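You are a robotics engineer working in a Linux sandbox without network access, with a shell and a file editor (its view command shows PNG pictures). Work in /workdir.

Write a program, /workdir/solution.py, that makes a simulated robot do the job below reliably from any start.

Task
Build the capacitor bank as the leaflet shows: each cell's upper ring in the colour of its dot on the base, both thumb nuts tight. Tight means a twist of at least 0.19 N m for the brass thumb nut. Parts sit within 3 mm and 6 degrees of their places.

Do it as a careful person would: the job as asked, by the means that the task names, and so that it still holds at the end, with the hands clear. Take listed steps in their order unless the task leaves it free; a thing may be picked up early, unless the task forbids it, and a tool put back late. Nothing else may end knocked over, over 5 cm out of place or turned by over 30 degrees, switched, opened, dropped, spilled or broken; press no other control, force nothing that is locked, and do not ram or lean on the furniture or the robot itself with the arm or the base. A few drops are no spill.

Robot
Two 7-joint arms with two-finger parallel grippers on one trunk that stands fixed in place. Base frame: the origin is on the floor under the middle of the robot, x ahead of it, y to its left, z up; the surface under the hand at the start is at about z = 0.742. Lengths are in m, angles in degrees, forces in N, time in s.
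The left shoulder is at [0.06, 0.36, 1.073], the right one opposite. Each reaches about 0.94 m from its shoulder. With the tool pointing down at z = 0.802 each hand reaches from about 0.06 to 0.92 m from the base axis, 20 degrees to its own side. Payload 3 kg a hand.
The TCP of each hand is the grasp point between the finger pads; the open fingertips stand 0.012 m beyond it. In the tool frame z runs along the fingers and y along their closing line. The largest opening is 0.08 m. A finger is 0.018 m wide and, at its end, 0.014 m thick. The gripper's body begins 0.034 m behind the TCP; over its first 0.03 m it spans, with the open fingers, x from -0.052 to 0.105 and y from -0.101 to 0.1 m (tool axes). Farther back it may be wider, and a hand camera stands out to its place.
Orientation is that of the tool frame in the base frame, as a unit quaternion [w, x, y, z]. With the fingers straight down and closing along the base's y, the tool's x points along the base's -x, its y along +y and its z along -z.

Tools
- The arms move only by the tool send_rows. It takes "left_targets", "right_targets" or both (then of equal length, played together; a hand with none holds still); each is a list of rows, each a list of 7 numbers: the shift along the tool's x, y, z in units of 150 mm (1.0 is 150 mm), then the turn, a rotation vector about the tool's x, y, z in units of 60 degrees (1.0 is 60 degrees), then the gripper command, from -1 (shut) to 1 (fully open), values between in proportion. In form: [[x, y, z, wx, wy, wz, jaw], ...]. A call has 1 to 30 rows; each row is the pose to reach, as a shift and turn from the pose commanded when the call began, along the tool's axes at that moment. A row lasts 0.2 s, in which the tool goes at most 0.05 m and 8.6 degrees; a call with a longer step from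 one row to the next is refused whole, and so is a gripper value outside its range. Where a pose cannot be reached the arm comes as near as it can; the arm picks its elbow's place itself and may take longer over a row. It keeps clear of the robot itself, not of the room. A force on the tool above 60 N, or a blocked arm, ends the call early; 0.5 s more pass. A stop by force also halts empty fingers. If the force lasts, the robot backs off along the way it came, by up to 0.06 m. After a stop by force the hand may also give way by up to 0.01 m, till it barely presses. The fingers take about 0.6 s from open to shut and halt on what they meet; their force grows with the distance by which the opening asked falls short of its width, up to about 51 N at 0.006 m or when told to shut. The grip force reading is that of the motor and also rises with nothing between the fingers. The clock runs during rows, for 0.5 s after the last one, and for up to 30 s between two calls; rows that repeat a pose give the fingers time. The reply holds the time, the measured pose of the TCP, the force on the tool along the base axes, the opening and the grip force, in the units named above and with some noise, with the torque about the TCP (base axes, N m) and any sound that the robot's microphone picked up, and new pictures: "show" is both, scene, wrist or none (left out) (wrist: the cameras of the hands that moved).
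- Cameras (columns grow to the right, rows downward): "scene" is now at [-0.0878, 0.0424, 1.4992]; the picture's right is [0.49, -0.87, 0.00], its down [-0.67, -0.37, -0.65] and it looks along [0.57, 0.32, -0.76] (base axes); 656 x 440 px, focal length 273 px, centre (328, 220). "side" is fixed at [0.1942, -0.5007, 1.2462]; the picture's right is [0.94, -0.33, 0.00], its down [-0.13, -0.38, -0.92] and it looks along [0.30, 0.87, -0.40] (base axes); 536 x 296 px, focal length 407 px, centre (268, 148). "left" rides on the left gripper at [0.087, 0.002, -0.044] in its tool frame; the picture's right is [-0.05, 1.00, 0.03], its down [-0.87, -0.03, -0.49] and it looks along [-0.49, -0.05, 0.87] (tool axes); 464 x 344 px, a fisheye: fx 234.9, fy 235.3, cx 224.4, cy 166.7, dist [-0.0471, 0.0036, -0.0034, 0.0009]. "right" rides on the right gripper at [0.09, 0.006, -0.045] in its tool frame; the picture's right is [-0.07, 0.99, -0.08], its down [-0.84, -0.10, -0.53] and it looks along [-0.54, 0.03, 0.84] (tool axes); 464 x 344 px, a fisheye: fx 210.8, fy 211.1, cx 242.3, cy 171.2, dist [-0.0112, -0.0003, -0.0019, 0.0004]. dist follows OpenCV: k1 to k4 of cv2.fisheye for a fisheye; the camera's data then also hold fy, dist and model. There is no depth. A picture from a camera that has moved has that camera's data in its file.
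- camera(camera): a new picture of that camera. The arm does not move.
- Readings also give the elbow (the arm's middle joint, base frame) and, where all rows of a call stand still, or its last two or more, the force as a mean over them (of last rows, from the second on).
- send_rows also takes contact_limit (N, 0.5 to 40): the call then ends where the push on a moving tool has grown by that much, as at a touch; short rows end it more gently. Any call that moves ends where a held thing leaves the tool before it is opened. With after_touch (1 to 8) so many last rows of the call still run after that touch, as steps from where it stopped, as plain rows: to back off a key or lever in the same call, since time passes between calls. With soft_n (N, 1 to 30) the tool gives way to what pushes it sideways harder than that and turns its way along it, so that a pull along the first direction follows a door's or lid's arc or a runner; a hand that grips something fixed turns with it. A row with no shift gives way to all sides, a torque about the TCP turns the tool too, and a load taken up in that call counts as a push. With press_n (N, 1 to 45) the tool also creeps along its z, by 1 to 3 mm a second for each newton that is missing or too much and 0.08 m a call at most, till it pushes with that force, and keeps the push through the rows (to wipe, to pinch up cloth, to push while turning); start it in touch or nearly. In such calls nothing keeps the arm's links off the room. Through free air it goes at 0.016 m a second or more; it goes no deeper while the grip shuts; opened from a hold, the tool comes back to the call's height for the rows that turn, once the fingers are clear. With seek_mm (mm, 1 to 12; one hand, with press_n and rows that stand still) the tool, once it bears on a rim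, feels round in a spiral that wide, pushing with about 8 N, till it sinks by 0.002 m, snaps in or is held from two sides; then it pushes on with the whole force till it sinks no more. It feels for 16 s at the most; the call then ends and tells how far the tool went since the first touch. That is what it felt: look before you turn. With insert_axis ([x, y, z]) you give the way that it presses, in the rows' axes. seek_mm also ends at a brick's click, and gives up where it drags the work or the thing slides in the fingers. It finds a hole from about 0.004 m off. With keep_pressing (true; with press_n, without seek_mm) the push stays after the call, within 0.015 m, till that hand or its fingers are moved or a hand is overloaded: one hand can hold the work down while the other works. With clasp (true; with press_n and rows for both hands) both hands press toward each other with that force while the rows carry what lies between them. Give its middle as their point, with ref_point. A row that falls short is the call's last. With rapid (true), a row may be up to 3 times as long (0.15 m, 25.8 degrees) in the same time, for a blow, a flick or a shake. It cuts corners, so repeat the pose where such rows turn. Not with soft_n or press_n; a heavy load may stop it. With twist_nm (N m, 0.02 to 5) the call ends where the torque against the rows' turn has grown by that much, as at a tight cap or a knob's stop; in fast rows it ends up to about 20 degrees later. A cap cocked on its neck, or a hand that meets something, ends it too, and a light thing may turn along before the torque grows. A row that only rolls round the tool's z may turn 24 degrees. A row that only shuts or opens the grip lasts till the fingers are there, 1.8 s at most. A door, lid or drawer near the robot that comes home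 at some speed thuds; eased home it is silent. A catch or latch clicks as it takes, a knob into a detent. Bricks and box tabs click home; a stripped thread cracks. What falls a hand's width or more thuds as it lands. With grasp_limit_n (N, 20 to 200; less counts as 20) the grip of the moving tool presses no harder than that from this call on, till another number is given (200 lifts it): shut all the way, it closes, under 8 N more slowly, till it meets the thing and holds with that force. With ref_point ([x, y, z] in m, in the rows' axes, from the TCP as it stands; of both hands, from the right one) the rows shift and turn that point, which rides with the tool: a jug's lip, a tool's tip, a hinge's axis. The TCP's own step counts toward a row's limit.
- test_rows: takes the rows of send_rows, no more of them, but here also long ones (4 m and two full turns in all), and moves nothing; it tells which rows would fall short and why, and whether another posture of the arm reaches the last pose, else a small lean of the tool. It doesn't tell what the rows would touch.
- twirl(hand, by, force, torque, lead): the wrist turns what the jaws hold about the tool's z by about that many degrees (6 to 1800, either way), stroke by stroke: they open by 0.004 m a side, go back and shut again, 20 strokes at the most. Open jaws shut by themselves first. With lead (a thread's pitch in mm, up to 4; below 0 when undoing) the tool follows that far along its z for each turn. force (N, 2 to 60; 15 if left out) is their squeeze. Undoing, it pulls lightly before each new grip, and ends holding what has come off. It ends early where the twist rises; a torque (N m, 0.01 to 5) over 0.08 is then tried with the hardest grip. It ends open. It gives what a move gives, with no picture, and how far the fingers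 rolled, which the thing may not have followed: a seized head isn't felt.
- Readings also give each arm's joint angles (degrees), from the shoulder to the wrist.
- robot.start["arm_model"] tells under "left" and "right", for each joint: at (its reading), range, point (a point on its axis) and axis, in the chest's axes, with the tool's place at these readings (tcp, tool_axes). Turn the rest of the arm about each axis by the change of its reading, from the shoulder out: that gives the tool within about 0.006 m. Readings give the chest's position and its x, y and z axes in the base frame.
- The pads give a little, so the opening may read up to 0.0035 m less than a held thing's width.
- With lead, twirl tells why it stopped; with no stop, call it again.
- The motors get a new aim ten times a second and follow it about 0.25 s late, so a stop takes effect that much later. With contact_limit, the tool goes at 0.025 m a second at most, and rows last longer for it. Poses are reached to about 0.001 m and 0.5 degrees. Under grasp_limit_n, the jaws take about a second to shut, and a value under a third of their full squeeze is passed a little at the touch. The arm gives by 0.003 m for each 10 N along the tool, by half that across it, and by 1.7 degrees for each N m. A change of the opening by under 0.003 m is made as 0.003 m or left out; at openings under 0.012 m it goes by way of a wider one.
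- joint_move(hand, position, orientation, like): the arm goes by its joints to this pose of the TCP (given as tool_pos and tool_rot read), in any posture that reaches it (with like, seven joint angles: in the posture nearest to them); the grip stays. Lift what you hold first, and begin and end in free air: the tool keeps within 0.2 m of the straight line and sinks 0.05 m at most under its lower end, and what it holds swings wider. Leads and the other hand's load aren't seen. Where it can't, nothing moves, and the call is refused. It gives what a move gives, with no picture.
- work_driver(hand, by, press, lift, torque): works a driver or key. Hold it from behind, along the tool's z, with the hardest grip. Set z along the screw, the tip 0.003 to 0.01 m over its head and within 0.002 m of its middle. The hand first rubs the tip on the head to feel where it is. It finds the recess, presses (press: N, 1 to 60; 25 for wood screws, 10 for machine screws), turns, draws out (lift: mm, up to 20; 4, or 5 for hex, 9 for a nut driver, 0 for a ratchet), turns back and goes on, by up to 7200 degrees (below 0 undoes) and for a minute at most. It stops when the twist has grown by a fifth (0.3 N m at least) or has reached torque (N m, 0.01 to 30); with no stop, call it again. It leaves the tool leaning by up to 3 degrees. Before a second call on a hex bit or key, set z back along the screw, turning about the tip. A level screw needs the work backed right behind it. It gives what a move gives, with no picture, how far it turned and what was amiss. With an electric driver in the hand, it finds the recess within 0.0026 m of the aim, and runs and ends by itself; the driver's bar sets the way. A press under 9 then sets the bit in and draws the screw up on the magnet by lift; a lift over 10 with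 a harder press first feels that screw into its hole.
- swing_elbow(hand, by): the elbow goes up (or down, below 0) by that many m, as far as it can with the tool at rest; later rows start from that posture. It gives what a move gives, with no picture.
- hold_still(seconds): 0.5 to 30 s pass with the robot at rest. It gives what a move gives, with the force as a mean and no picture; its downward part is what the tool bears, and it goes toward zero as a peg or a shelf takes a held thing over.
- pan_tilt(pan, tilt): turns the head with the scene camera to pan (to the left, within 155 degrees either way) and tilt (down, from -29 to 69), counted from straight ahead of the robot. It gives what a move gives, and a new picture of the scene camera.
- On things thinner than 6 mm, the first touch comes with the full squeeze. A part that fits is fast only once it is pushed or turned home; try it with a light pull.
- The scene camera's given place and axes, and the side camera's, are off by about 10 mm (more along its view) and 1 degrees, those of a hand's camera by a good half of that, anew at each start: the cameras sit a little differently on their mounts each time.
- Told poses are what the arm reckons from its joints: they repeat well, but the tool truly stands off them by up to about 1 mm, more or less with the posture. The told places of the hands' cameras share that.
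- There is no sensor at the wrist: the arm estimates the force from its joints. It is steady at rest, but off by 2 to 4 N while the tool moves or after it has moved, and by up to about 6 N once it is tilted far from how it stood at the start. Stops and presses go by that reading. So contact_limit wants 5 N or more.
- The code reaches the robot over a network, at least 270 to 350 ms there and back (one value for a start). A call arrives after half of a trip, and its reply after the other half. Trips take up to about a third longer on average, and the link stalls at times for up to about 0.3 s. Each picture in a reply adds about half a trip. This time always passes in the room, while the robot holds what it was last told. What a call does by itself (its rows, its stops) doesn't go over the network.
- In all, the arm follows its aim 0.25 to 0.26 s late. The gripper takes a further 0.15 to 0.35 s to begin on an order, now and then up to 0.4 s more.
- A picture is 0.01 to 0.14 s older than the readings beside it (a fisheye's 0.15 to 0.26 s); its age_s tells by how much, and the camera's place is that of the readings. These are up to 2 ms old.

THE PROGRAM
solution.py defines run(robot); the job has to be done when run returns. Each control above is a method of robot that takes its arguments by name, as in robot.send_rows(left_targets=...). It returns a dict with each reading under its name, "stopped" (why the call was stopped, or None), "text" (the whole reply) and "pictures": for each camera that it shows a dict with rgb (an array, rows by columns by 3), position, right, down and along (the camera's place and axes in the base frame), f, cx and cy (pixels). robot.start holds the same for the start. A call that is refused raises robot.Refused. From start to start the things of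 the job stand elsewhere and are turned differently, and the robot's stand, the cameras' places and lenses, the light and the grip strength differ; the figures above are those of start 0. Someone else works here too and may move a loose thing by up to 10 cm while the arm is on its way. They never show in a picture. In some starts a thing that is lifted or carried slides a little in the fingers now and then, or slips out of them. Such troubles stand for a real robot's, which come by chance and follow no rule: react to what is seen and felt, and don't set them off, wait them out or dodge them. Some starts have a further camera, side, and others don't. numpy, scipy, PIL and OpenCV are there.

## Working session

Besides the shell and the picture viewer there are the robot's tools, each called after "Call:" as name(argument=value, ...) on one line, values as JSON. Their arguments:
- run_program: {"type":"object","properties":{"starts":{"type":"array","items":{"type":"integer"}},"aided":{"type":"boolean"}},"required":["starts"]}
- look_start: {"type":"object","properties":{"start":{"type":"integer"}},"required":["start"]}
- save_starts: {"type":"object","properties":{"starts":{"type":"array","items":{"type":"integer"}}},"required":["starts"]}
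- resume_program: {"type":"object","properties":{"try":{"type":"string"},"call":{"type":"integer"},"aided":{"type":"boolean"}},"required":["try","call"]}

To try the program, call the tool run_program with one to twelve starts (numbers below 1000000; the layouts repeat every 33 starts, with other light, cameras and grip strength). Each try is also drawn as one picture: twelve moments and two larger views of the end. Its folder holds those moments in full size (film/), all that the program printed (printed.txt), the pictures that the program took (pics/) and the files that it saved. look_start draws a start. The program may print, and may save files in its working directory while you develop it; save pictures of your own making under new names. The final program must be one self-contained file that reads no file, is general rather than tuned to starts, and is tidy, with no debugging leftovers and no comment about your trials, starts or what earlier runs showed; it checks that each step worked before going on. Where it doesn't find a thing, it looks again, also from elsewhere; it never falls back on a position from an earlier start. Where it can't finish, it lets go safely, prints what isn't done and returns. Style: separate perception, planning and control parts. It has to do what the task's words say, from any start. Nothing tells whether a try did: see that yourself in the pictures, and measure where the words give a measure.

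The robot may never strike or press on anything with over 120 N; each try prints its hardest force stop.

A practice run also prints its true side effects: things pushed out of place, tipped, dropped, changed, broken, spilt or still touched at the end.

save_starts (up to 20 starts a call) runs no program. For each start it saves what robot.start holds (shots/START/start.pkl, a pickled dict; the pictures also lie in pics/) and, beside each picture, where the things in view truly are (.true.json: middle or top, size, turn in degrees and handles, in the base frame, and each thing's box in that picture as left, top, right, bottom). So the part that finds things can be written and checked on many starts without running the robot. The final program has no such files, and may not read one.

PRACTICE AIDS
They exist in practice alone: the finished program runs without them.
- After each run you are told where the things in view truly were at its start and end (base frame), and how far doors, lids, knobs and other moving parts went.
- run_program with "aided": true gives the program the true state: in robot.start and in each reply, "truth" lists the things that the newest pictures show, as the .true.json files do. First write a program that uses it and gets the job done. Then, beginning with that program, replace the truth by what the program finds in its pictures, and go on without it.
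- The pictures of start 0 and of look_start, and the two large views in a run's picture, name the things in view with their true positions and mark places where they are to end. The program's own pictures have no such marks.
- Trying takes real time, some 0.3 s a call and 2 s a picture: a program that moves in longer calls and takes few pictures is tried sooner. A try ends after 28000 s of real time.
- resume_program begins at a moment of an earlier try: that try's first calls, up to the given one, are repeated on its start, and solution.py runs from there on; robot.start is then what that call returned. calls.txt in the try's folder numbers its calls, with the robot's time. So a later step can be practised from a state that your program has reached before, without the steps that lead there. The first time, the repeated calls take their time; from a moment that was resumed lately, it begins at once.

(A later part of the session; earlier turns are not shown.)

View /workdir/v/scenes0.png

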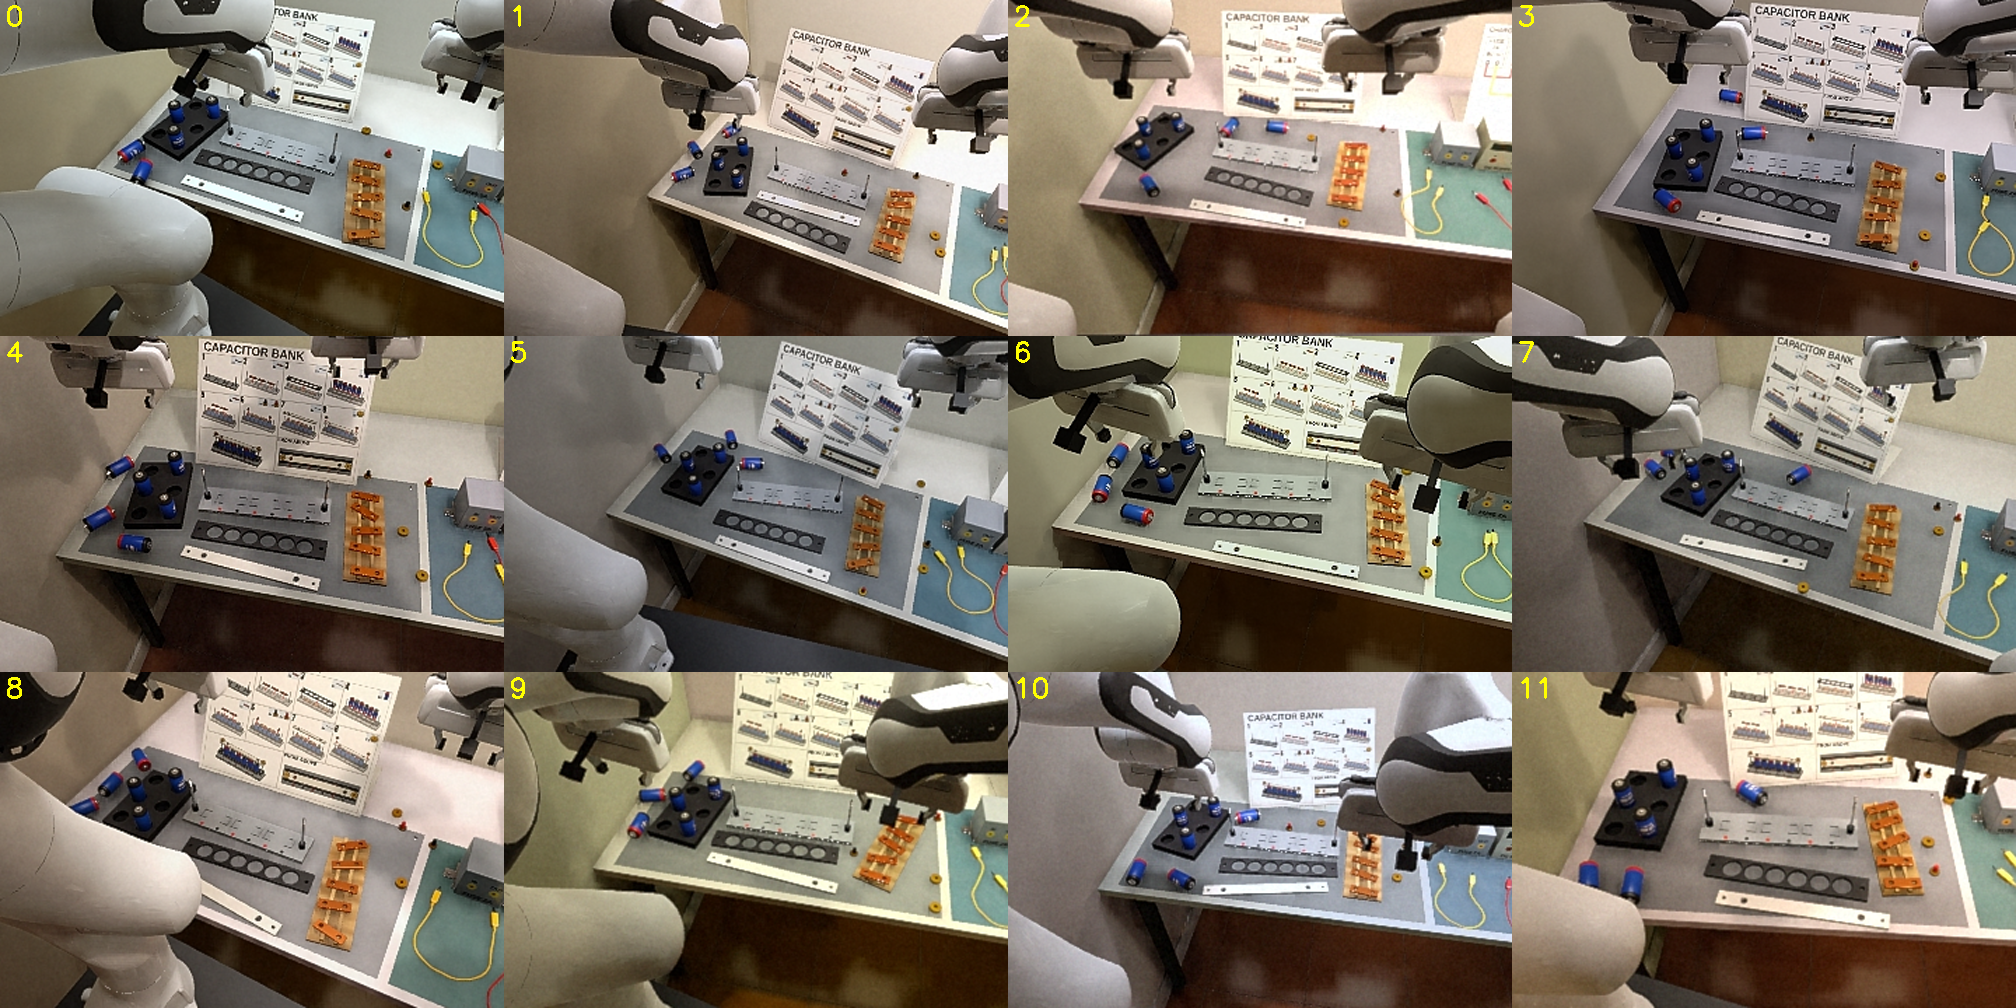

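View /workdir/v/scenes1.png

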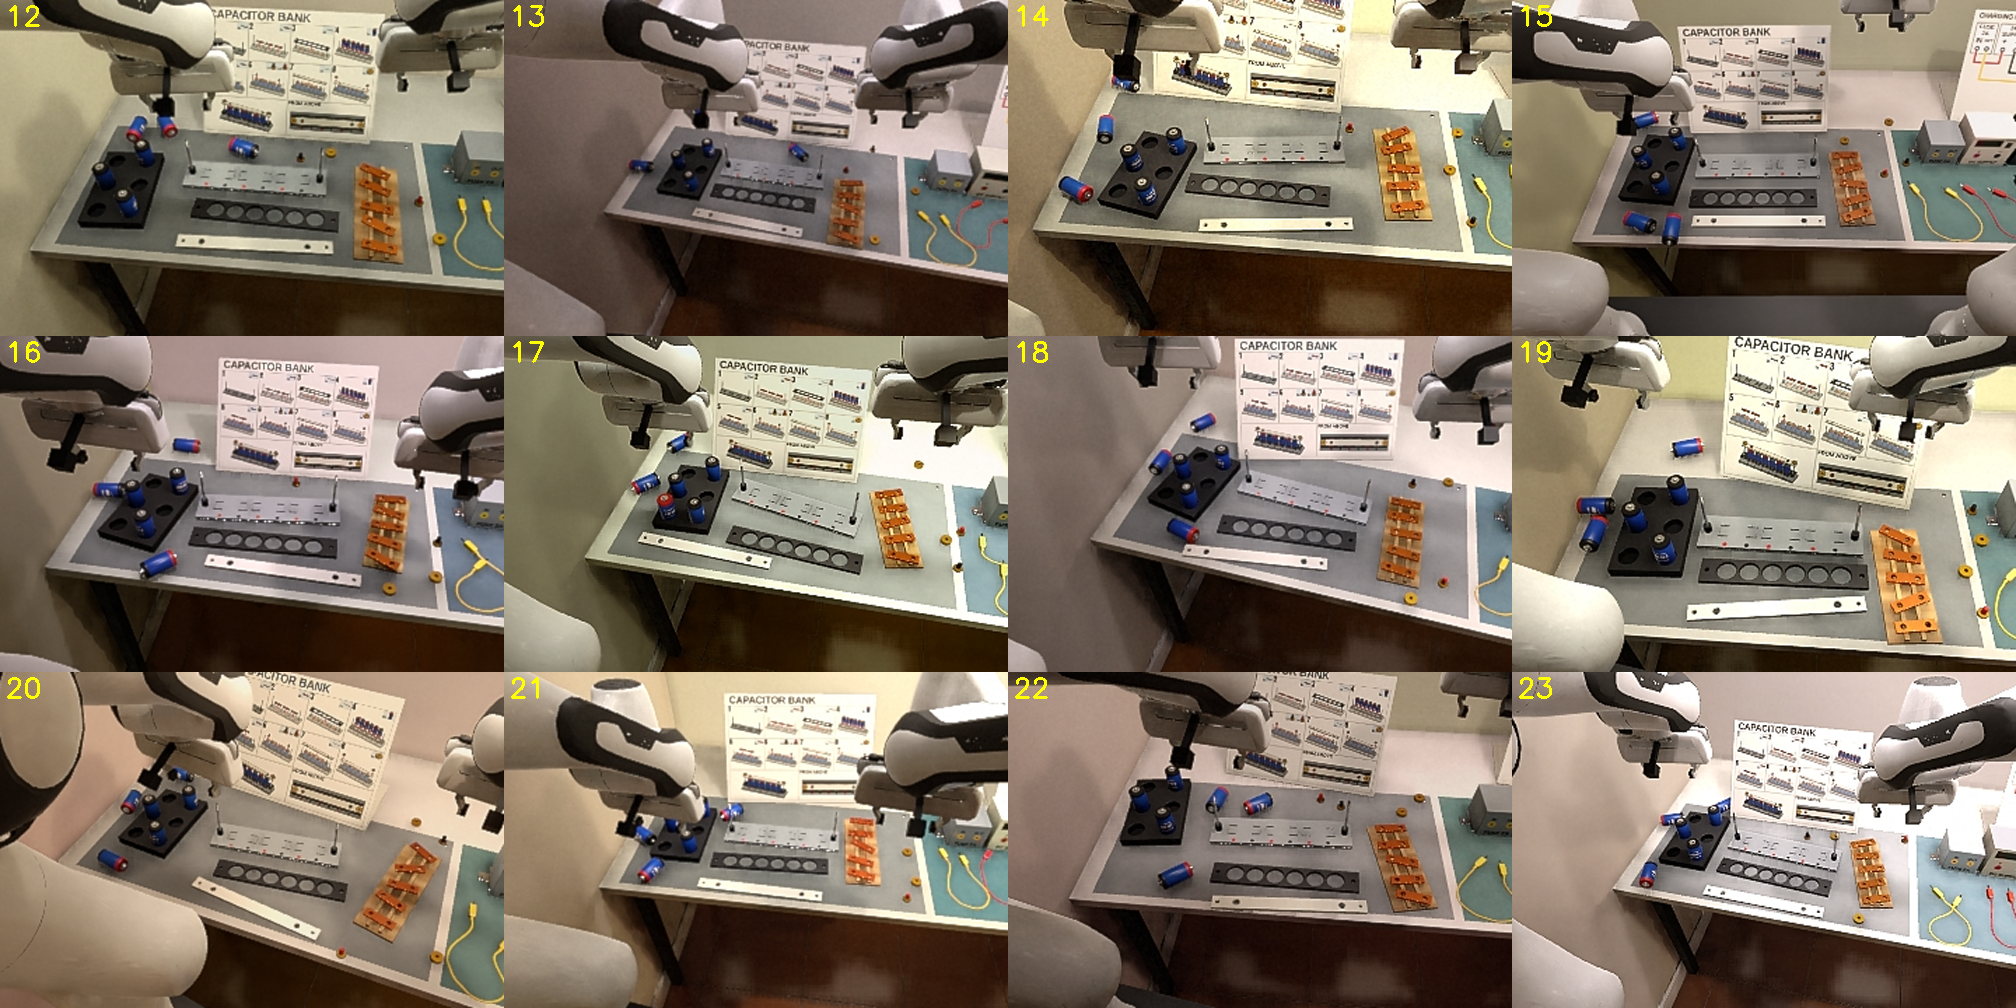

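View /workdir/v/scenes2.png

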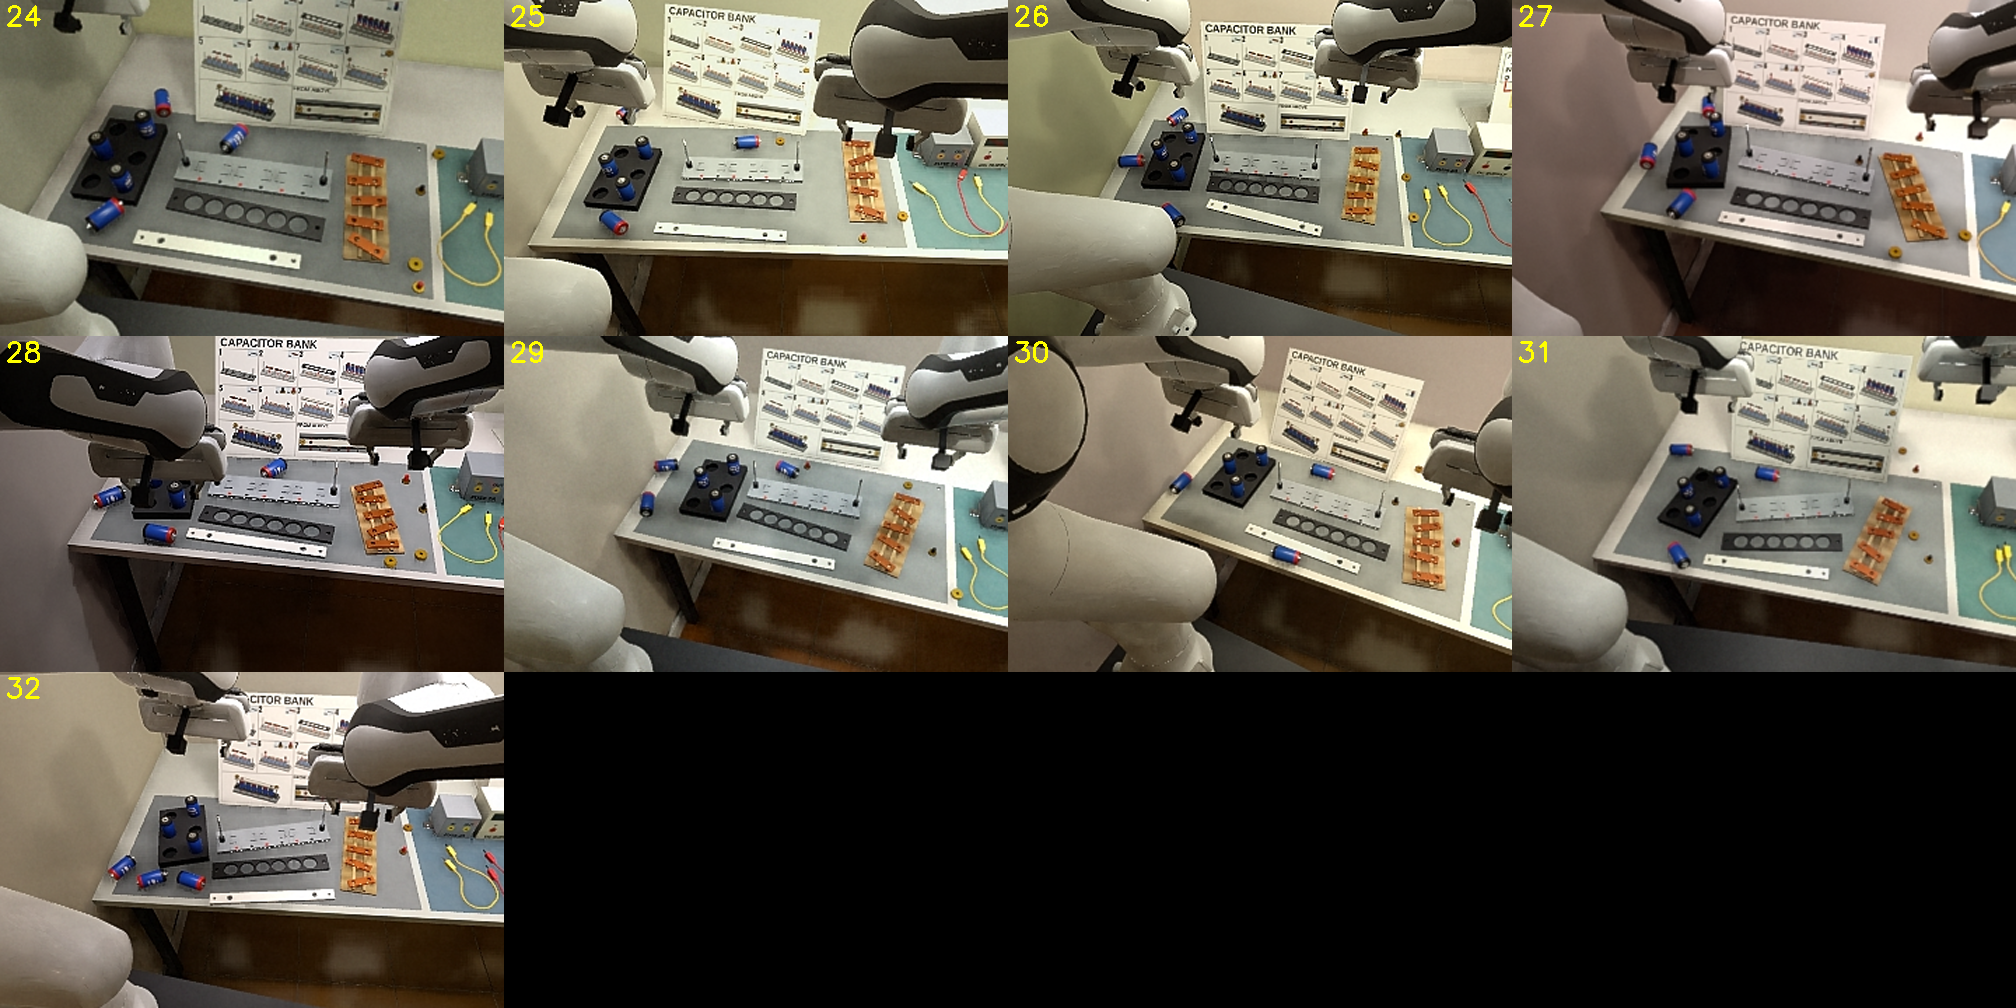

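```bash
mkdir -p /workdir/dev && cd /workdir && cat > dev/lib0.py <<'E'
import numpy as np, cv2, pickle, time
from scipy.spatial.transform import Rotation as Rot

def quat_R(q): return Rot.from_quat([q[1],q[2],q[3],q[0]]).as_matrix()
def Rz(a): return Rot.from_euler('z',a,degrees=True).as_matrix()
def Ry(a): return Rot.from_euler('y',a,degrees=True).as_matrix()
def Rx(a): return Rot.from_euler('x',a,degrees=True).as_matrix()
DOWN=np.diag([-1.,1,-1])
def down(yaw=0,pitch=0): return Rz(yaw)@Ry(-pitch)@DOWN   # pitch>0: fingers point forward

LOG=[]
def rec(tag,r):
    LOG.append((tag,r)); return r
def dump(name='log.pkl'): pickle.dump(LOG,open(name,'wb'))

class Arm:
    def __init__(s,robot,side):
        s.robot,s.side=robot,side; s.jaw=robot.start[side+'_grip_width']/0.04-1
        s.jaw=float(np.clip(s.jaw,-1,1)); s.read(robot.start); s.sync()
    def read(s,r):
        s.r=r; s.p=np.array(r[s.side+'_tool_pos']); s.R=quat_R(r[s.side+'_tool_rot'])
        s.F=np.array(r[s.side+'_force']); s.w=r[s.side+'_grip_width']; s.q=np.array(r[s.side+'_joint angles'])
    def sync(s): s.cp,s.cR=s.p.copy(),s.R.copy()
    def row(s,p,R,jaw):
        return [float(v) for v in (*(s.cR.T@(p-s.cp)/0.15),*(Rot.from_matrix(s.cR.T@R).as_rotvec(degrees=True)/60),jaw)]
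    def send(s,poses,tag='',**kw):
        rows=[s.row(*x) for x in poses]
        r=s.robot.send_rows(**{s.side+'_targets':rows},**kw); rec(tag,r); s.read(r)
        s.jaw=poses[-1][2]
        if r['stopped'] or 'press_n' in kw or 'soft_n' in kw: s.sync()
        else: s.cp,s.cR=np.array(poses[-1][0],float),poses[-1][1]
        print(tag,'t',r['clock'],'err',np.round((s.p-poses[-1][0])*1000,1),np.round(Rot.from_matrix(s.R@poses[-1][1].T).as_rotvec(degrees=True),2),'p',s.p,'F',s.F,'w',s.w,'q',s.q,'stop',r['stopped'])
        return r
    def go(s,p=None,R=None,jaw=None,step=0.04,turn=7,hold=1,tag='',show=None,**kw):
        p=s.cp if p is None else np.array(p,float); R=s.cR if R is None else R; jaw=s.jaw if jaw is None else jaw
        rv=Rot.from_matrix(R@s.cR.T).as_rotvec()
        n=max(1,int(np.ceil(max(np.linalg.norm(p-s.cp)/step,np.degrees(np.linalg.norm(rv))/turn))))
        poses=[(s.cp+(p-s.cp)*i/n,Rot.from_rotvec(rv*i/n).as_matrix()@s.cR,jaw) for i in range(1,n+1)]+[(p,R,jaw)]*hold
        while poses:
            last=len(poses)<=30
            r=s.send(poses[:30],tag,**kw,**({'show':show} if show and last else {})); poses=poses[30:]
            if r['stopped']: break
        return r
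    def look(s,target,dist,yaw=0,pitch=0,tag=''):
        pic=s.robot.start['pictures'][s.side]; R0=quat_R(s.robot.start[s.side+'_tool_rot']); p0=np.array(s.robot.start[s.side+'_tool_pos'])
        c=R0.T@(pic['position']-p0); a=R0.T@pic['along']
        R=down(yaw,pitch)
        return s.go(np.array(target)-R@a*dist-R@c,R,show='wrist',tag=tag)
E
cat > dev/e1.py <<'E'
def run(robot):
    L=Arm(robot,'left'); Rr=Arm(robot,'right')
    rec('start',robot.start)
    def names(r):
        for t in r.get('truth',[]) if isinstance(r.get('truth'),list) else [r.get('truth')]: print('   ',t)
    names(robot.start)
    r=L.go([0.55,0.46,1.02],down(10,30),show='wrist',tag='leaf0'); names(r); print(r['text'])
    r=L.go([0.66,0.48,1.0],down(10,30),show='wrist',tag='leaf1'); names(r)
    r=L.go([0.55,0.44,0.95],down(10,0),show='wrist',tag='base'); names(r)
    dump()
E
cat dev/lib0.py dev/e1.py > solution.py
```

```text
(no output)
```

Call:
run_program(starts=[0], aided=true)

```text
start 0: the program ran to its end; ended at 6 s after 3 calls; force stops 0; side effects: none; picture: runs/003_start0/film.png
truly, at the start (base frame, m): blue cell middle [0.35, 0.741, 0.76], turned -99.0 degrees; blue cell middle [0.43, 0.646, 0.787], turned 152.0 degrees; blue cell middle [0.512, 0.713, 0.787], turned -89.0 degrees; blue cell middle [0.305, 0.663, 0.76], turned 112.0 degrees; blue cell middle [0.711, 0.793, 0.76], turned -157.0 degrees; blue cell middle [0.581, 0.634, 0.787], turned 38.0 degrees; copper link middle [0.42, 0.099, 0.759], turned -55.0 degrees; copper link middle [0.477, 0.114, 0.759], turned 104.0 degrees; copper link middle [0.526, 0.129, 0.759], turned 122.0 degrees; copper link middle [0.575, 0.153, 0.759], turned -77.0 degrees; copper link middle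 [0.627, 0.171, 0.759], turned -76.0 degrees; cell frame middle [0.466, 0.425, 0.747], turned -79.0 degrees; clamp bar middle [0.373, 0.404, 0.746], turned -82.0 degrees; red terminal post middle [0.704, 0.137, 0.753], turned -123.0 degrees; black terminal post middle [0.556, 0.038, 0.753], turned 2.0 degrees; brass thumb nut middle [0.729, 0.009, 0.749], turned 135.0 degrees
truly, at the end (base frame, m): blue cell middle [0.35, 0.741, 0.76], turned -99.0 degrees; blue cell middle [0.43, 0.646, 0.787], turned 152.0 degrees; blue cell middle [0.512, 0.713, 0.787], turned -89.0 degrees; blue cell middle [0.305, 0.663, 0.76], turned 112.0 degrees; blue cell middle [0.711, 0.793, 0.76], turned -157.0 degrees; blue cell middle [0.581, 0.634, 0.787], turned 38.0 degrees; copper link middle [0.42, 0.099, 0.759], turned -55.0 degrees; copper link middle [0.477, 0.114, 0.759], turned 104.0 degrees; copper link middle [0.526, 0.129, 0.759], turned 122.0 degrees; copper link middle [0.575, 0.153, 0.759], turned -77.0 degrees; copper link middle [0.627, 0.171, 0.759], turned -76.0 degrees; cell frame middle [0.466, 0.425, 0.747], turned -79.0 degrees; clamp bar middle [0.373, 0.404, 0.746], turned -82.0 degrees; red terminal post middle [0.704, 0.137, 0.753], turned -123.0 degrees; black terminal post middle [0.556, 0.038, 0.753], turned 2.0 degrees; brass thumb nut middle [0.729, 0.009, 0.749], turned 135.0 degrees
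 p [0.5498 0.4402 0.9498] F [ 1.  -0.1 -0.2] w 0.08 q [-6.100e+00  1.400e+00 -3.200e+00  1.366e+02 -1.000e-01  4.200e+01
  8.000e-01] stop None
    {'name': 'blue cell', 'centre': [0.35, 0.741, 0.76], 'size': [0.037, 0.037, 0.082], 'yaw': -99.0, 'tilt': 90, 'foot_top_z': [0.739, 0.781]}
    {'name': 'blue cell', 'centre': [0.43, 0.646, 0.787], 'size': [0.037, 0.037, 0.082], 'yaw': 152.0, 'tilt': 180, 'foot_top_z': [0.746, 0.828]}
    {'name': 'blue cell', 'centre': [0.512, 0.713, 0.787], 'size': [0.037, 0.037, 0.082], 'yaw': -89.0, 'tilt': 180, 'foot_top_z': [0.746, 0.828]}
    {'name': 'blue cell', 'centre': [0.305, 0.663, 0.76], 'size': [0.037, 0.037, 0.082], 'yaw': 112.0, 'tilt': 90, 'foot_top_z': [0.739, 0.781]}
    {'name': 'blue cell', 'centre': [0.711, 0.793, 0.76], 'size': [0.037, 0.037, 0.082], 'yaw': -157.0, 'tilt': 90, 'foot_top_z': [0.739, 0.781]}
    {'name': 'blue cell', 'centre': [0.581, 0.634, 0.787], 'size': [0.037, 0.037, 0.082], 'yaw': 38.0, 'tilt': 180, 'foot_top_z': [0.746, 0.828]}
    {'name': 'copper link', 'centre': [0.42, 0.099, 0.759], 'size': [0.072, 0.021, 0.006], 'yaw': -55.0, 'tilt': 0, 'foot_top_z': [0.756, 0.763]}
    {'name': 'copper link', 'centre': [0.477, 0.114, 0.759], 'size': [0.072, 0.021, 0.006], 'yaw': 104.0, 'tilt': 0, 'foot_top_z': [0.756, 0.763]}
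    {'name': 'copper link', 'centre': [0.526, 0.129, 0.759], 'size': [0.072, 0.021, 0.006], 'yaw': 122.0, 'tilt': 0, 'foot_top_z': [0.756, 0.763]}
    {'name': 'copper link', 'centre': [0.575, 0.153, 0.759], 'size': [0.072, 0.021, 0.006], 'yaw': -77.0, 'tilt': 0, 'foot_top_z': [0.756, 0.763]}
    {'name': 'copper link', 'centre': [0.627, 0.171, 0.759], 'size': [0.072, 0.021, 0.006], 'yaw': -76.0, 'tilt': 0, 'foot_top_z': [0.756, 0.763]}
    {'name': 'cell frame', 'centre': [0.466, 0.425, 0.747], 'size': [0.324, 0.053, 0.009], 'yaw': -79.0, 'tilt': 0, 'foot_top_z': [0.742, 0.751]}
    {'name': 'clamp bar', 'centre': [0.373, 0.404, 0.746], 'size': [0.324, 0.029, 0.008], 'yaw': -82.0, 'tilt': 0, 'foot_top_z': [0.742, 0.75]}
    {'name': 'red terminal post', 'centre': [0.704, 0.137, 0.753], 'size': [0.021, 0.021, 0.023], 'yaw': -123.0, 'tilt': 0, 'foot_top_z': [0.742, 0.765]}
    {'name': 'black terminal post', 'centre': [0.556, 0.038, 0.753], 'size': [0.021, 0.021, 0.023], 'yaw': 2.0, 'tilt': 0, 'foot_top_z': [0.742, 0.765]}
    {'name': 'brass thumb nut', 'centre': [0.729, 0.009, 0.749], 'size': [0.027, 0.027, 0.014], 'yaw': 135.0, 'tilt': 0, 'foot_top_z': [0.742, 0.756]}
```

```bash
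cd /workdir; ls -R runs/003_start0 | head -50; grep -v "^    {" runs/003_start0/printed.txt; cat runs/003_start0/calls.txt; grep "^    {" runs/003_start0/printed.txt | sort | uniq -c | grep -v "cell'\|copper"
```

```text
runs/003_start0:
calls.txt
film
film.png
log.pkl
pics
printed.txt
solution.py

runs/003_start0/film:
00_0s.png
01_0s.png
02_0s.png
03_6s.png
04_6s.png
05_6s.png
06_6s.png
07_6s.png
08_6s.png
09_6s.png
10_6s.png
11_6s.png

runs/003_start0/pics:
000_left.json
000_left.png
000_right.json
000_right.png
000_scene.json
000_scene.png
000_side.json
000_side.png
001_left.json
001_left.png
002_left.json
002_left.png
003_left.json
003_left.png
leaf0 t 2.1 err [-0.3  0.1 -0.6] [ 0.17  0.24 -0.09] p [0.5497 0.4601 1.0194] F [0.1 1.6 1.6] w 0.08 q [ -8.9 -12.4  -2.7 152.9   0.4   9.8  -2.2] stop None
clock: 2.1
left_tool_pos: [0.5497, 0.4601, 1.0194]
left_tool_rot: [0.256, -0.083, 0.963, 0.024]
left_force: [0.1, 1.6, 1.6]
left_moment: [-0.2, 0.08, -0.02]
left_grip_width: 0.08
left_grip_force: 0.1
left_joint angles: [-8.9, -12.4, -2.7, 152.9, 0.4, 9.8, -2.2]
left_elbow: [0.072, 0.366, 1.3991]
right_tool_pos: [0.6008, 0.018, 1.0615]
right_tool_rot: [0.0, 0.0, 1.0, 0.0]
right_force: [-0.2, -0.6, 0.8]
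right_moment: [-0.1, 0.03, -0.04]
right_grip_width: 0.08
right_grip_force: 0.1
right_joint angles: [30.7, 20.1, 5.0, 92.8, -1.8, 67.2, 36.1]
right_elbow: [0.216, -0.2588, 1.341]
left joints allow a turn about the tool's z of: [260.0, -170.0]
chest position: [0.0, 0.0, 1.073]
chest axes: [[1.0, -0.0001, 0.0001], [0.0001, 1.0, 0.0], [-0.0001, 0.0, 1.0]]
head pan, tilt: [29.1, 49.6]
leaf1 t 3.9 err [ 0.2  0.4 -0.3] [ 0.06  0.23 -0.12] p [0.6602 0.4804 0.9997] F [0.5 0.5 0.9] w 0.08 q [ -7.9   7.3  -3.1 132.5   3.8  10.5  -4.5] stop None
base t 6.2 err [-0.2  0.2 -0.2] [ 0.11  0.01 -0.02] p [0.5498 0.4402 0.9498] F [ 1.  -0.1 -0.2] w 0.08 q [-6.100e+00  1.400e+00 -3.200e+00  1.366e+02 -1.000e-01  4.200e+01
  8.000e-01] stop None
1 2.1 s send_rows
2 3.9 s send_rows
3 6.2 s send_rows
      4     {'name': 'black terminal post', 'centre': [0.556, 0.038, 0.753], 'size': [0.021, 0.021, 0.023], 'yaw': 2.0, 'tilt': 0, 'foot_top_z': [0.742, 0.765]}
      4     {'name': 'brass thumb nut', 'centre': [0.729, 0.009, 0.749], 'size': [0.027, 0.027, 0.014], 'yaw': 135.0, 'tilt': 0, 'foot_top_z': [0.742, 0.756]}
      4     {'name': 'cell frame', 'centre': [0.466, 0.425, 0.747], 'size': [0.324, 0.053, 0.009], 'yaw': -79.0, 'tilt': 0, 'foot_top_z': [0.742, 0.751]}
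      4     {'name': 'clamp bar', 'centre': [0.373, 0.404, 0.746], 'size': [0.324, 0.029, 0.008], 'yaw': -82.0, 'tilt': 0, 'foot_top_z': [0.742, 0.75]}
      4     {'name': 'red terminal post', 'centre': [0.704, 0.137, 0.753], 'size': [0.021, 0.021, 0.023], 'yaw': -123.0, 'tilt': 0, 'foot_top_z': [0.742, 0.765]}
```

```bash
cd /workdir; cat > dev/mont.py <<'E'
import sys,cv2,numpy as np,os
# usage: mont.py out scale cols [rot] files...
out,sc,cols=sys.argv[1],float(sys.argv[2]),int(sys.argv[3]); fs=sys.argv[4:]
rot=False; crop=None
if fs[0]=='rot': rot=True; fs=fs[1:]
if fs[0].startswith('crop'): crop=list(map(int,fs[0][5:].split(','))); fs=fs[1:]
ims=[]
for f in fs:
    im=cv2.imread(f)
    if crop: im=im[crop[1]:crop[3],crop[0]:crop[2]]
    if rot: im=im[::-1,::-1]
    im=cv2.resize(im,None,fx=sc,fy=sc,interpolation=cv2.INTER_CUBIC if sc>=1 else cv2.INTER_AREA).copy()
    cv2.putText(im,os.path.basename(f)[:-4],(4,16),0,0.55,(0,255,255),2); ims.append(im)
H=max(i.shape[0] for i in ims);W=max(i.shape[1] for i in ims)
ims=[cv2.copyMakeBorder(i,0,H-i.shape[0],0,W-i.shape[1],0) for i in ims]
while len(ims)%cols: ims.append(ims[0]*0)
cv2.imwrite(out,np.vstack([np.hstack(ims[i:i+cols]) for i in range(0,len(ims),cols)]))
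E
python3 dev/mont.py v/a.png 2 2 rot runs/003_start0/pics/00[123]_left.png
```

```text
(no output)
```

View /workdir/v/a.png

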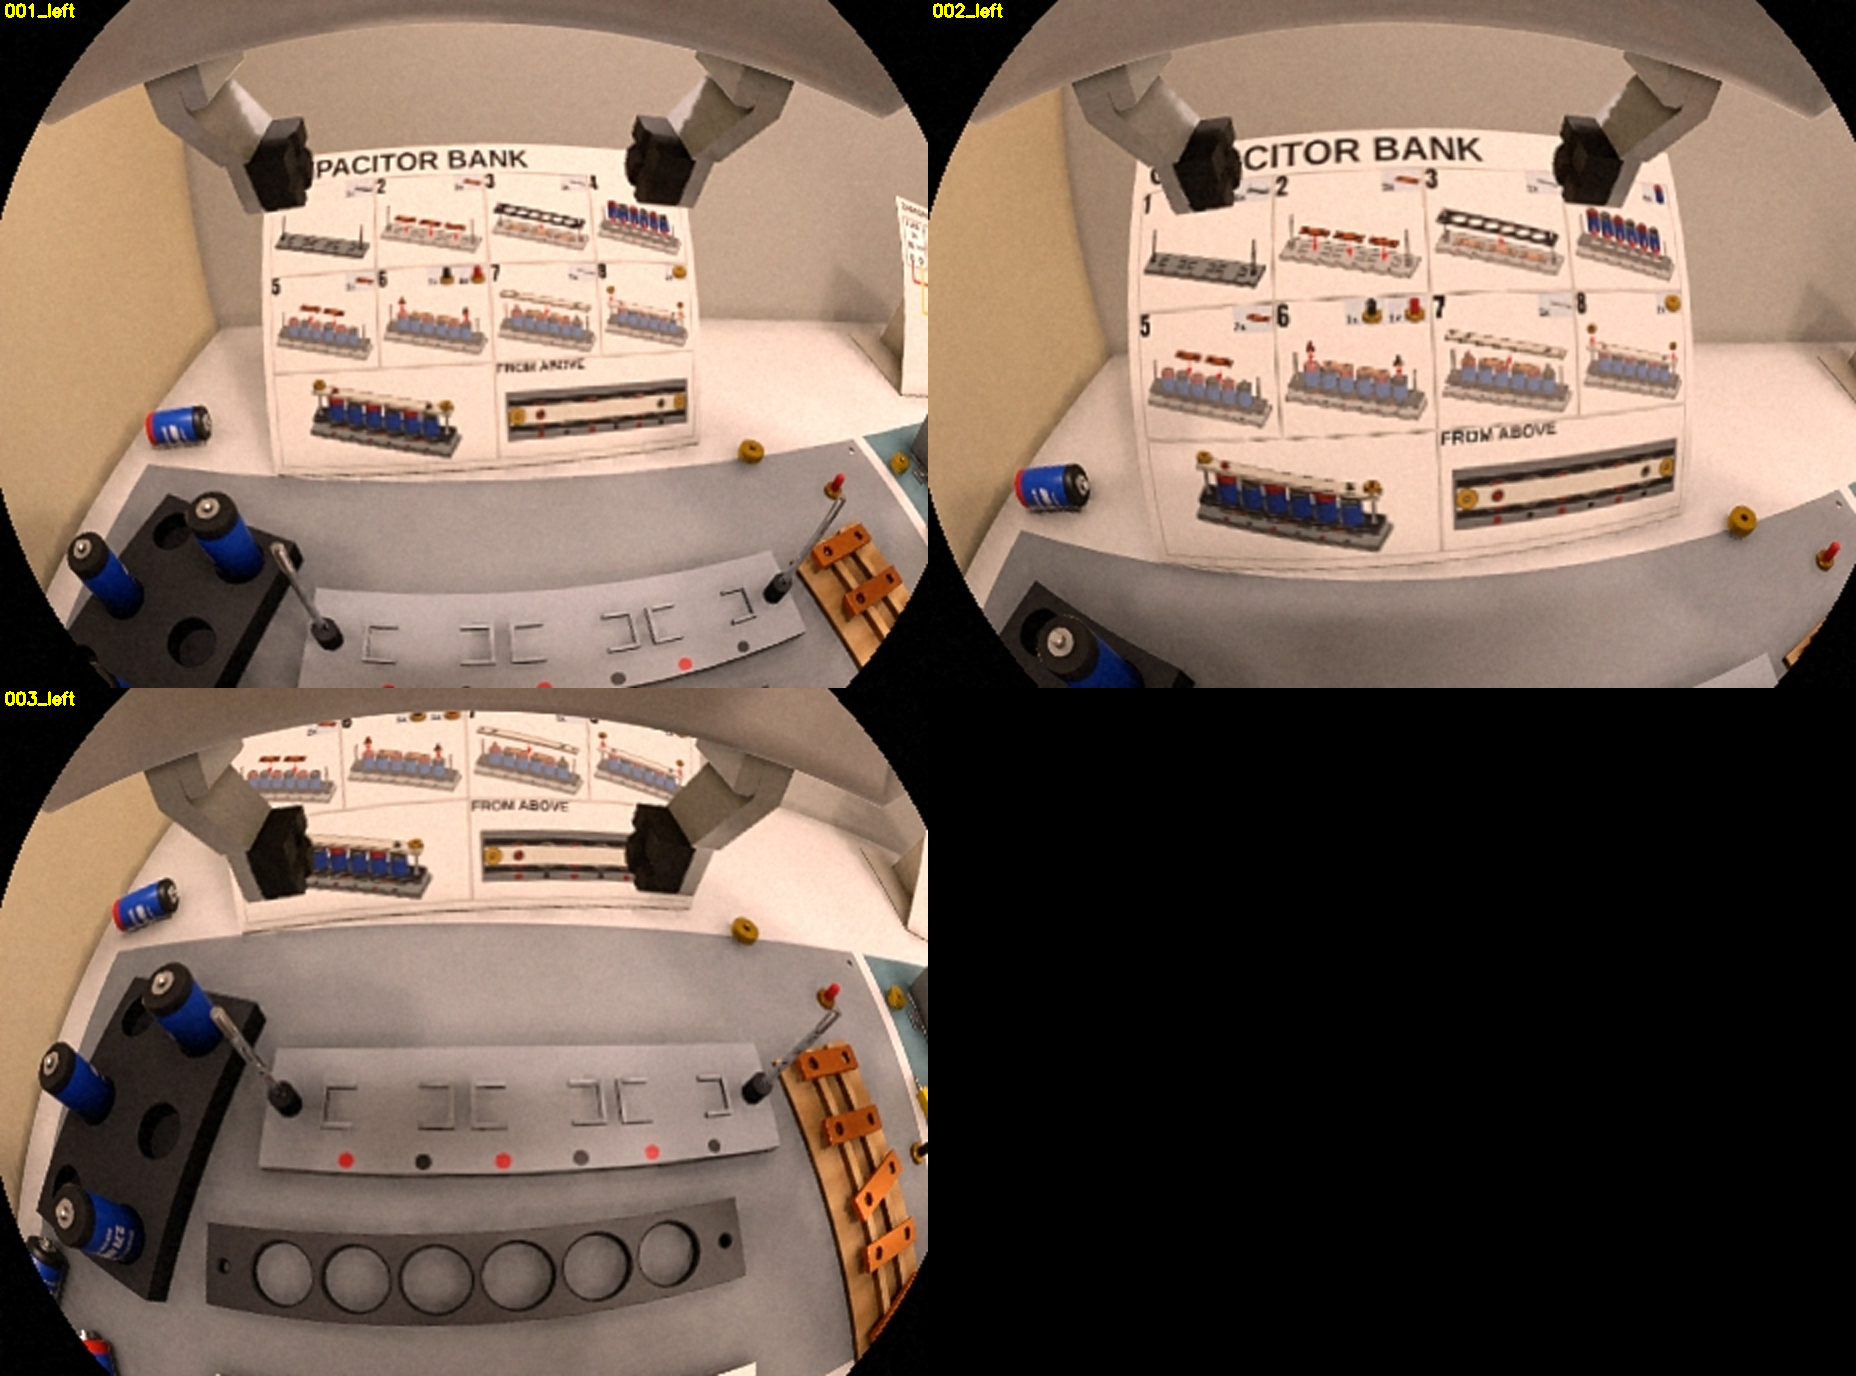

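```bash
cd /workdir; cat > dev/cam0.py <<'E'
import numpy as np, cv2, pickle
from scipy.spatial.transform import Rotation as Rot
np.set_printoptions(suppress=True,precision=4,linewidth=170)
def quat_R(q): return Rot.from_quat([q[1],q[2],q[3],q[0]]).as_matrix()
class Cam:
    def __init__(s,p):
        s.rgb=p['rgb']; s.c=np.array(p['position'],float); R=np.array([p['right'],p['down'],p['along']],float).T
        u,_,v=np.linalg.svd(R); s.R=u@v
        s.f=np.array([p['f'],p.get('fy',p['f'])]); s.k=np.array([p['cx'],p['cy']]); s.d=p.get('dist')
    def project(s,P):
        X=(np.asarray(P,float)-s.c)@s.R
        if s.d is None: return X[...,:2]/X[...,2:]*s.f+s.k
        r=np.hypot(X[...,0],X[...,1])+1e-12; t=np.arctan2(r,X[...,2]); t2=t*t; d=s.d
        td=t*(1+t2*(d[0]+t2*(d[1]+t2*(d[2]+t2*d[3]))))
        return X[...,:2]*(td/r)[...,None]*s.f+s.k
    def ray(s,uv):
        m=(np.asarray(uv,float)-s.k)/s.f
        if s.d is None: v=np.concatenate([m,np.ones_like(m[...,:1])],-1); v/=np.linalg.norm(v,axis=-1,keepdims=True); return v@s.R.T
        td=np.linalg.norm(m,axis=-1)+1e-12; t=td.copy(); d=s.d
        for _ in range(12):
            t2=t*t; t=td/(1+t2*(d[0]+t2*(d[1]+t2*(d[2]+t2*d[3]))))
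        return np.concatenate([m*(np.sin(t)/td)[...,None],np.cos(t)[...,None]],-1)@s.R.T
    def hit(s,uv,z):
        r=s.ray(uv); return s.c+r*((z-s.c[2])/r[...,2])[...,None]
E
python3 - <<'E'
import sys; sys.path.insert(0,'dev')
from cam0 import *
L=pickle.load(open('runs/003_start0/log.pkl','rb'))
print(L[1][1].keys())
c=Cam(L[3][1]['pictures']['left'])
def px(x,y): return (463.5-(x+.5)/2, 343.5-(y-688+.5)/2)
for n,x,y,z in [('leafL',243,934,.742),('leafR',690,908,.742),('nut',745,930,.75),('d1',346,1160,.752),('d6',714,1146,.752),('rodL',287,1105,.752),('rodR',755,1092,.752)]:
    print(n,c.hit(px(x,y),z))
E
```

```text
dict_keys(['stopped', 'text', 'clock', 'left_tool_pos', 'left_tool_rot', 'left_force', 'left_moment', 'left_grip_width', 'left_grip_force', 'left_joint angles', 'left_elbow', 'right_tool_pos', 'right_tool_rot', 'right_force', 'right_moment', 'right_grip_width', 'right_grip_force', 'right_joint angles', 'right_elbow', "left joints allow a turn about the tool's z of", 'chest position', 'chest axes', 'head pan, tilt', 'truth', 'pictures'])
leafL [0.678  0.6378 0.742 ]
leafR [0.7619 0.2743 0.742 ]
nut [0.741  0.2265 0.75  ]
d1 [0.5178 0.4995 0.752 ]
d6 [0.5492 0.2899 0.752 ]
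rodL [0.543  0.5428 0.752 ]
rodR [0.588  0.2534 0.752 ]
```

```bash
cd /workdir; sed -i 's/^def quat_R/np.set_printoptions(suppress=True,precision=4,linewidth=200)\ndef quat_R/' dev/lib0.py; cat > dev/e2.py <<'E'
def run(robot):
    L=Arm(robot,'left'); Rr=Arm(robot,'right')
    rec('start',robot.start)
    Rr.go([0.45,-0.3,1.06],tag='park')
    B=np.array([0.53,0.405,0.75])
    for yaw,pitch,d in [(10,-29,0.26),(10,0,0.26),(-35,-10,0.24),(-80,-29,0.26),(-80,0,0.28),(55,-10,0.24),(100,-29,0.26),(100,0,0.28),(10,-29,0.36)]:
        L.look(B,d,yaw,pitch,'cal')
    # leaflet
    u=np.array([0.225,-0.974,0]); n=np.array([0.974,0.225,0]); c=np.array([0.72,0.456,0.742])
    for s in (-0.09,0.09):
        L.look(c+u*s+n*0.10+[0,0,0.18],0.19,13,20,'leaf')
    L.go([0.56,0.4,0.98],down(9))
    # base close
    for y in (-0.088,0,0.088):
        L.go(np.array([0.5655,0.398,0.87])+Rz(9)@[0.05,y,0],down(9,-15),show='wrist',tag='baseclose')
    L.go([0.543,0.543,0.90],down(9),show='wrist',tag='rod')
    L.go([0.47,0.53,0.82],down(9,30),show='wrist',tag='rodside')
    L.go([0.5,0.5,0.95],down(9))
    L.go([0.43,0.646,0.87],down(9),show='wrist',tag='cell')
    L.go([0.305,0.663,0.90],down(22))
    L.go([0.305,0.663,0.83],down(22),show='wrist',tag='lying')
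    L.go([0.305,0.663,0.87],down(-68),show='wrist',tag='lying')
    L.go([0.4,0.5,0.95],down(9))
    L.go([0.38,0.53,0.81],down(9),show='wrist',tag='bar')
    L.go([0.42,0.28,0.81],down(9),show='wrist',tag='bar')
    L.go([0.477,0.114,0.82],down(14),show='wrist',tag='link')
    L.go([0.477,0.114,0.80],down(-76),show='wrist',tag='link')
    L.go([0.556,0.038,0.79],down(-20),show='wrist',tag='post')
    L.go([0.704,0.137,0.79],down(-20),show='wrist',tag='post')
    L.go([0.73,0.22,0.79],down(-20),show='wrist',tag='nut')
    L.go([0.65,0.2,0.98],down(0))
    dump()
E
cat dev/lib0.py dev/e2.py > solution.py
```

```text
(no output)
```

Call:
run_program(starts=[0], aided=true)

```text
start 0: the program ran to its end; ended at 82 s after 32 calls; force stops 0; side effects: none; picture: runs/004_start0/film.png
truly, at the start (base frame, m): blue cell middle [0.35, 0.741, 0.76], turned -99.0 degrees; blue cell middle [0.43, 0.646, 0.787], turned 152.0 degrees; blue cell middle [0.512, 0.713, 0.787], turned -89.0 degrees; blue cell middle [0.305, 0.663, 0.76], turned 112.0 degrees; blue cell middle [0.711, 0.793, 0.76], turned -157.0 degrees; blue cell middle [0.581, 0.634, 0.787], turned 38.0 degrees; copper link middle [0.42, 0.099, 0.759], turned -55.0 degrees; copper link middle [0.477, 0.114, 0.759], turned 104.0 degrees; copper link middle [0.526, 0.129, 0.759], turned 122.0 degrees; copper link middle [0.575, 0.153, 0.759], turned -77.0 degrees; copper link middle [0.627, 0.171, 0.759], turned -76.0 degrees; cell frame middle [0.466, 0.425, 0.747], turned -79.0 degrees; clamp bar middle [0.373, 0.404, 0.746], turned -82.0 degrees; red terminal post middle [0.704, 0.137, 0.753], turned -123.0 degrees; black terminal post middle [0.556, 0.038, 0.753], turned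 2.0 degrees; brass thumb nut middle [0.729, 0.009, 0.749], turned 135.0 degrees
truly, at the end (base frame, m): blue cell middle [0.35, 0.741, 0.76], turned -99.0 degrees; blue cell middle [0.43, 0.646, 0.787], turned 152.0 degrees; blue cell middle [0.512, 0.713, 0.787], turned -89.0 degrees; blue cell middle [0.305, 0.663, 0.76], turned 112.0 degrees; blue cell middle [0.711, 0.793, 0.76], turned -157.0 degrees; blue cell middle [0.581, 0.634, 0.787], turned 38.0 degrees; copper link middle [0.42, 0.099, 0.759], turned -55.0 degrees; copper link middle [0.477, 0.114, 0.759], turned 104.0 degrees; copper link middle [0.526, 0.129, 0.759], turned 122.0 degrees; copper link middle [0.575, 0.153, 0.759], turned -77.0 degrees; copper link middle [0.627, 0.171, 0.759], turned -76.0 degrees; cell frame middle [0.466, 0.425, 0.747], turned -79.0 degrees; clamp bar middle [0.373, 0.404, 0.746], turned -82.0 degrees; red terminal post middle [0.704, 0.137, 0.753], turned -123.0 degrees; black terminal post middle [0.556, 0.038, 0.753], turned 2.0 degrees; brass thumb nut middle [0.729, 0.009, 0.749], turned 135.0 degrees
3  0.02 -0.05] p [0.5423 0.5429 0.9002] F [-0.5  0.9  0. ] w 0.08 q [-14.8  10.   -5.9 134.2   1.4  35.8 -12.6] stop None
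rodside t 46.7 err [-0.6  0.7  0.4] [-0.03  0.22 -0.09] p [0.4694 0.5307 0.8204] F [0.3 0.8 0.1] w 0.08 q [-76.7  32.1  55.6 158.3  29.6 -30.7 -53.2] stop None
 t 49.2 err [-0.1  0.2  0.5] [ 0.    0.   -0.17] p [0.4999 0.5002 0.9505] F [0.  0.8 0.3] w 0.08 q [-26.5  -4.1   8.9 143.2   1.   40.8  -9.5] stop None
cell t 51.3 err [-0.3  0.5  0.5] [ 0.01 -0.11 -0.17] p [0.4297 0.6465 0.8705] F [ 0.3  0.5 -0.2] w 0.08 q [-36.2   7.6  -1.5 143.9   0.5  28.4 -29.3] stop None
 t 53.3 err [-0.2  0.1  0.1] [ 0.07 -0.34 -0.1 ] p [0.3048 0.6631 0.9001] F [ 1.1  1.1 -0.1] w 0.08 q [-42.5  -8.2  -9.  158.   -2.1  29.9 -27.8] stop None
lying t 54.7 err [-0.3  0.   0.3] [ 0.04 -0.22 -0.21] p [0.3047 0.663  0.8303] F [ 0.3  0.  -0.6] w 0.08 q [-41.4   5.1  -9.  158.    3.2  16.8 -31.6] stop None
lying t 58.5 err [-0.1 -0.3  0.5] [ 0.25 -0.03  0.17] p [0.3049 0.6627 0.8705] F [ 0.3  0.8 -0.5] w 0.08 q [ -42.9   -2.8   -8.3  158.3   -1.3   24.3 -117.9] stop None
 t 61.9 err [-0.1  0.1  0.5] [-0.24  0.1   0.06] p [0.3999 0.5001 0.9505] F [-0.2  0.2  0. ] w 0.08 q [-42.4 -21.2  21.7 159.5  11.9  41.1 -22. ] stop None
bar t 63.8 err [-0.4  0.   0.1] [ 0.    0.   -0.05] p [0.3796 0.53   0.8101] F [-0.2  0.9  1.4] w 0.08 q [-47.9   7.   17.2 162.  -10.3  11.5 -11.7] stop None
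bar t 66.4 err [-0.4 -0.1 -0.5] [-0.11 -0.01  0.06] p [0.4196 0.2799 0.8095] F [ 0.1 -0.1  0.6] w 0.08 q [-20.2   8.6  28.  160.5 -18.9  12.5  35.1] stop None
link t 68.7 err [-0.2  0.1 -0.8] [0.21 0.14 0.01] p [0.4768 0.1141 0.8192] F [ 0.   0.2 -0.1] w 0.08 q [ -1.1  20.3  28.4 139.1 -23.5  24.9  61.4] stop None
link t 72.5 err [ 0.6  0.3 -0.5] [-0.09  0.07 -0.03] p [0.4776 0.1143 0.7995] F [ 0.6  1.  -0.7] w 0.08 q [-15.9  28.8  40.7 136.7 -42.9  27.3 -15.3] stop None
post t 75.3 err [0.1 0.5 0. ] [ 0.    0.   -0.04] p [0.5561 0.0385 0.79  ] F [ 0.2  1.3 -0.3] w 0.08 q [  3.4  38.2  28.7 115.6 -32.2  34.   34.2] stop None
post t 77.5 err [-0.1  1.5 -0.7] [ 0.    0.   -0.04] p [0.7039 0.1385 0.7893] F [0.4 0.9 0.2] w 0.08 q [ -4.6  49.8  27.2  93.3 -30.   44.4  16.1] stop None
nut t 79.3 err [ 0.6  0.5 -0.4] [ 0.    0.   -0.04] p [0.7306 0.2205 0.7896] F [-0.9  0.7 -0.6] w 0.08 q [-10.7  49.9  26.1  92.4 -28.7  44.5   8.1] stop None
 t 81.7 err [ 0.6 -0.1 -0.1] [-0.23  0.    0.23] p [0.6506 0.1999 0.9799] F [-0.6  1.   0.1] w 0.08 q [-16.5  19.4  34.  110.6 -13.1  53.8  24. ] stop None
```

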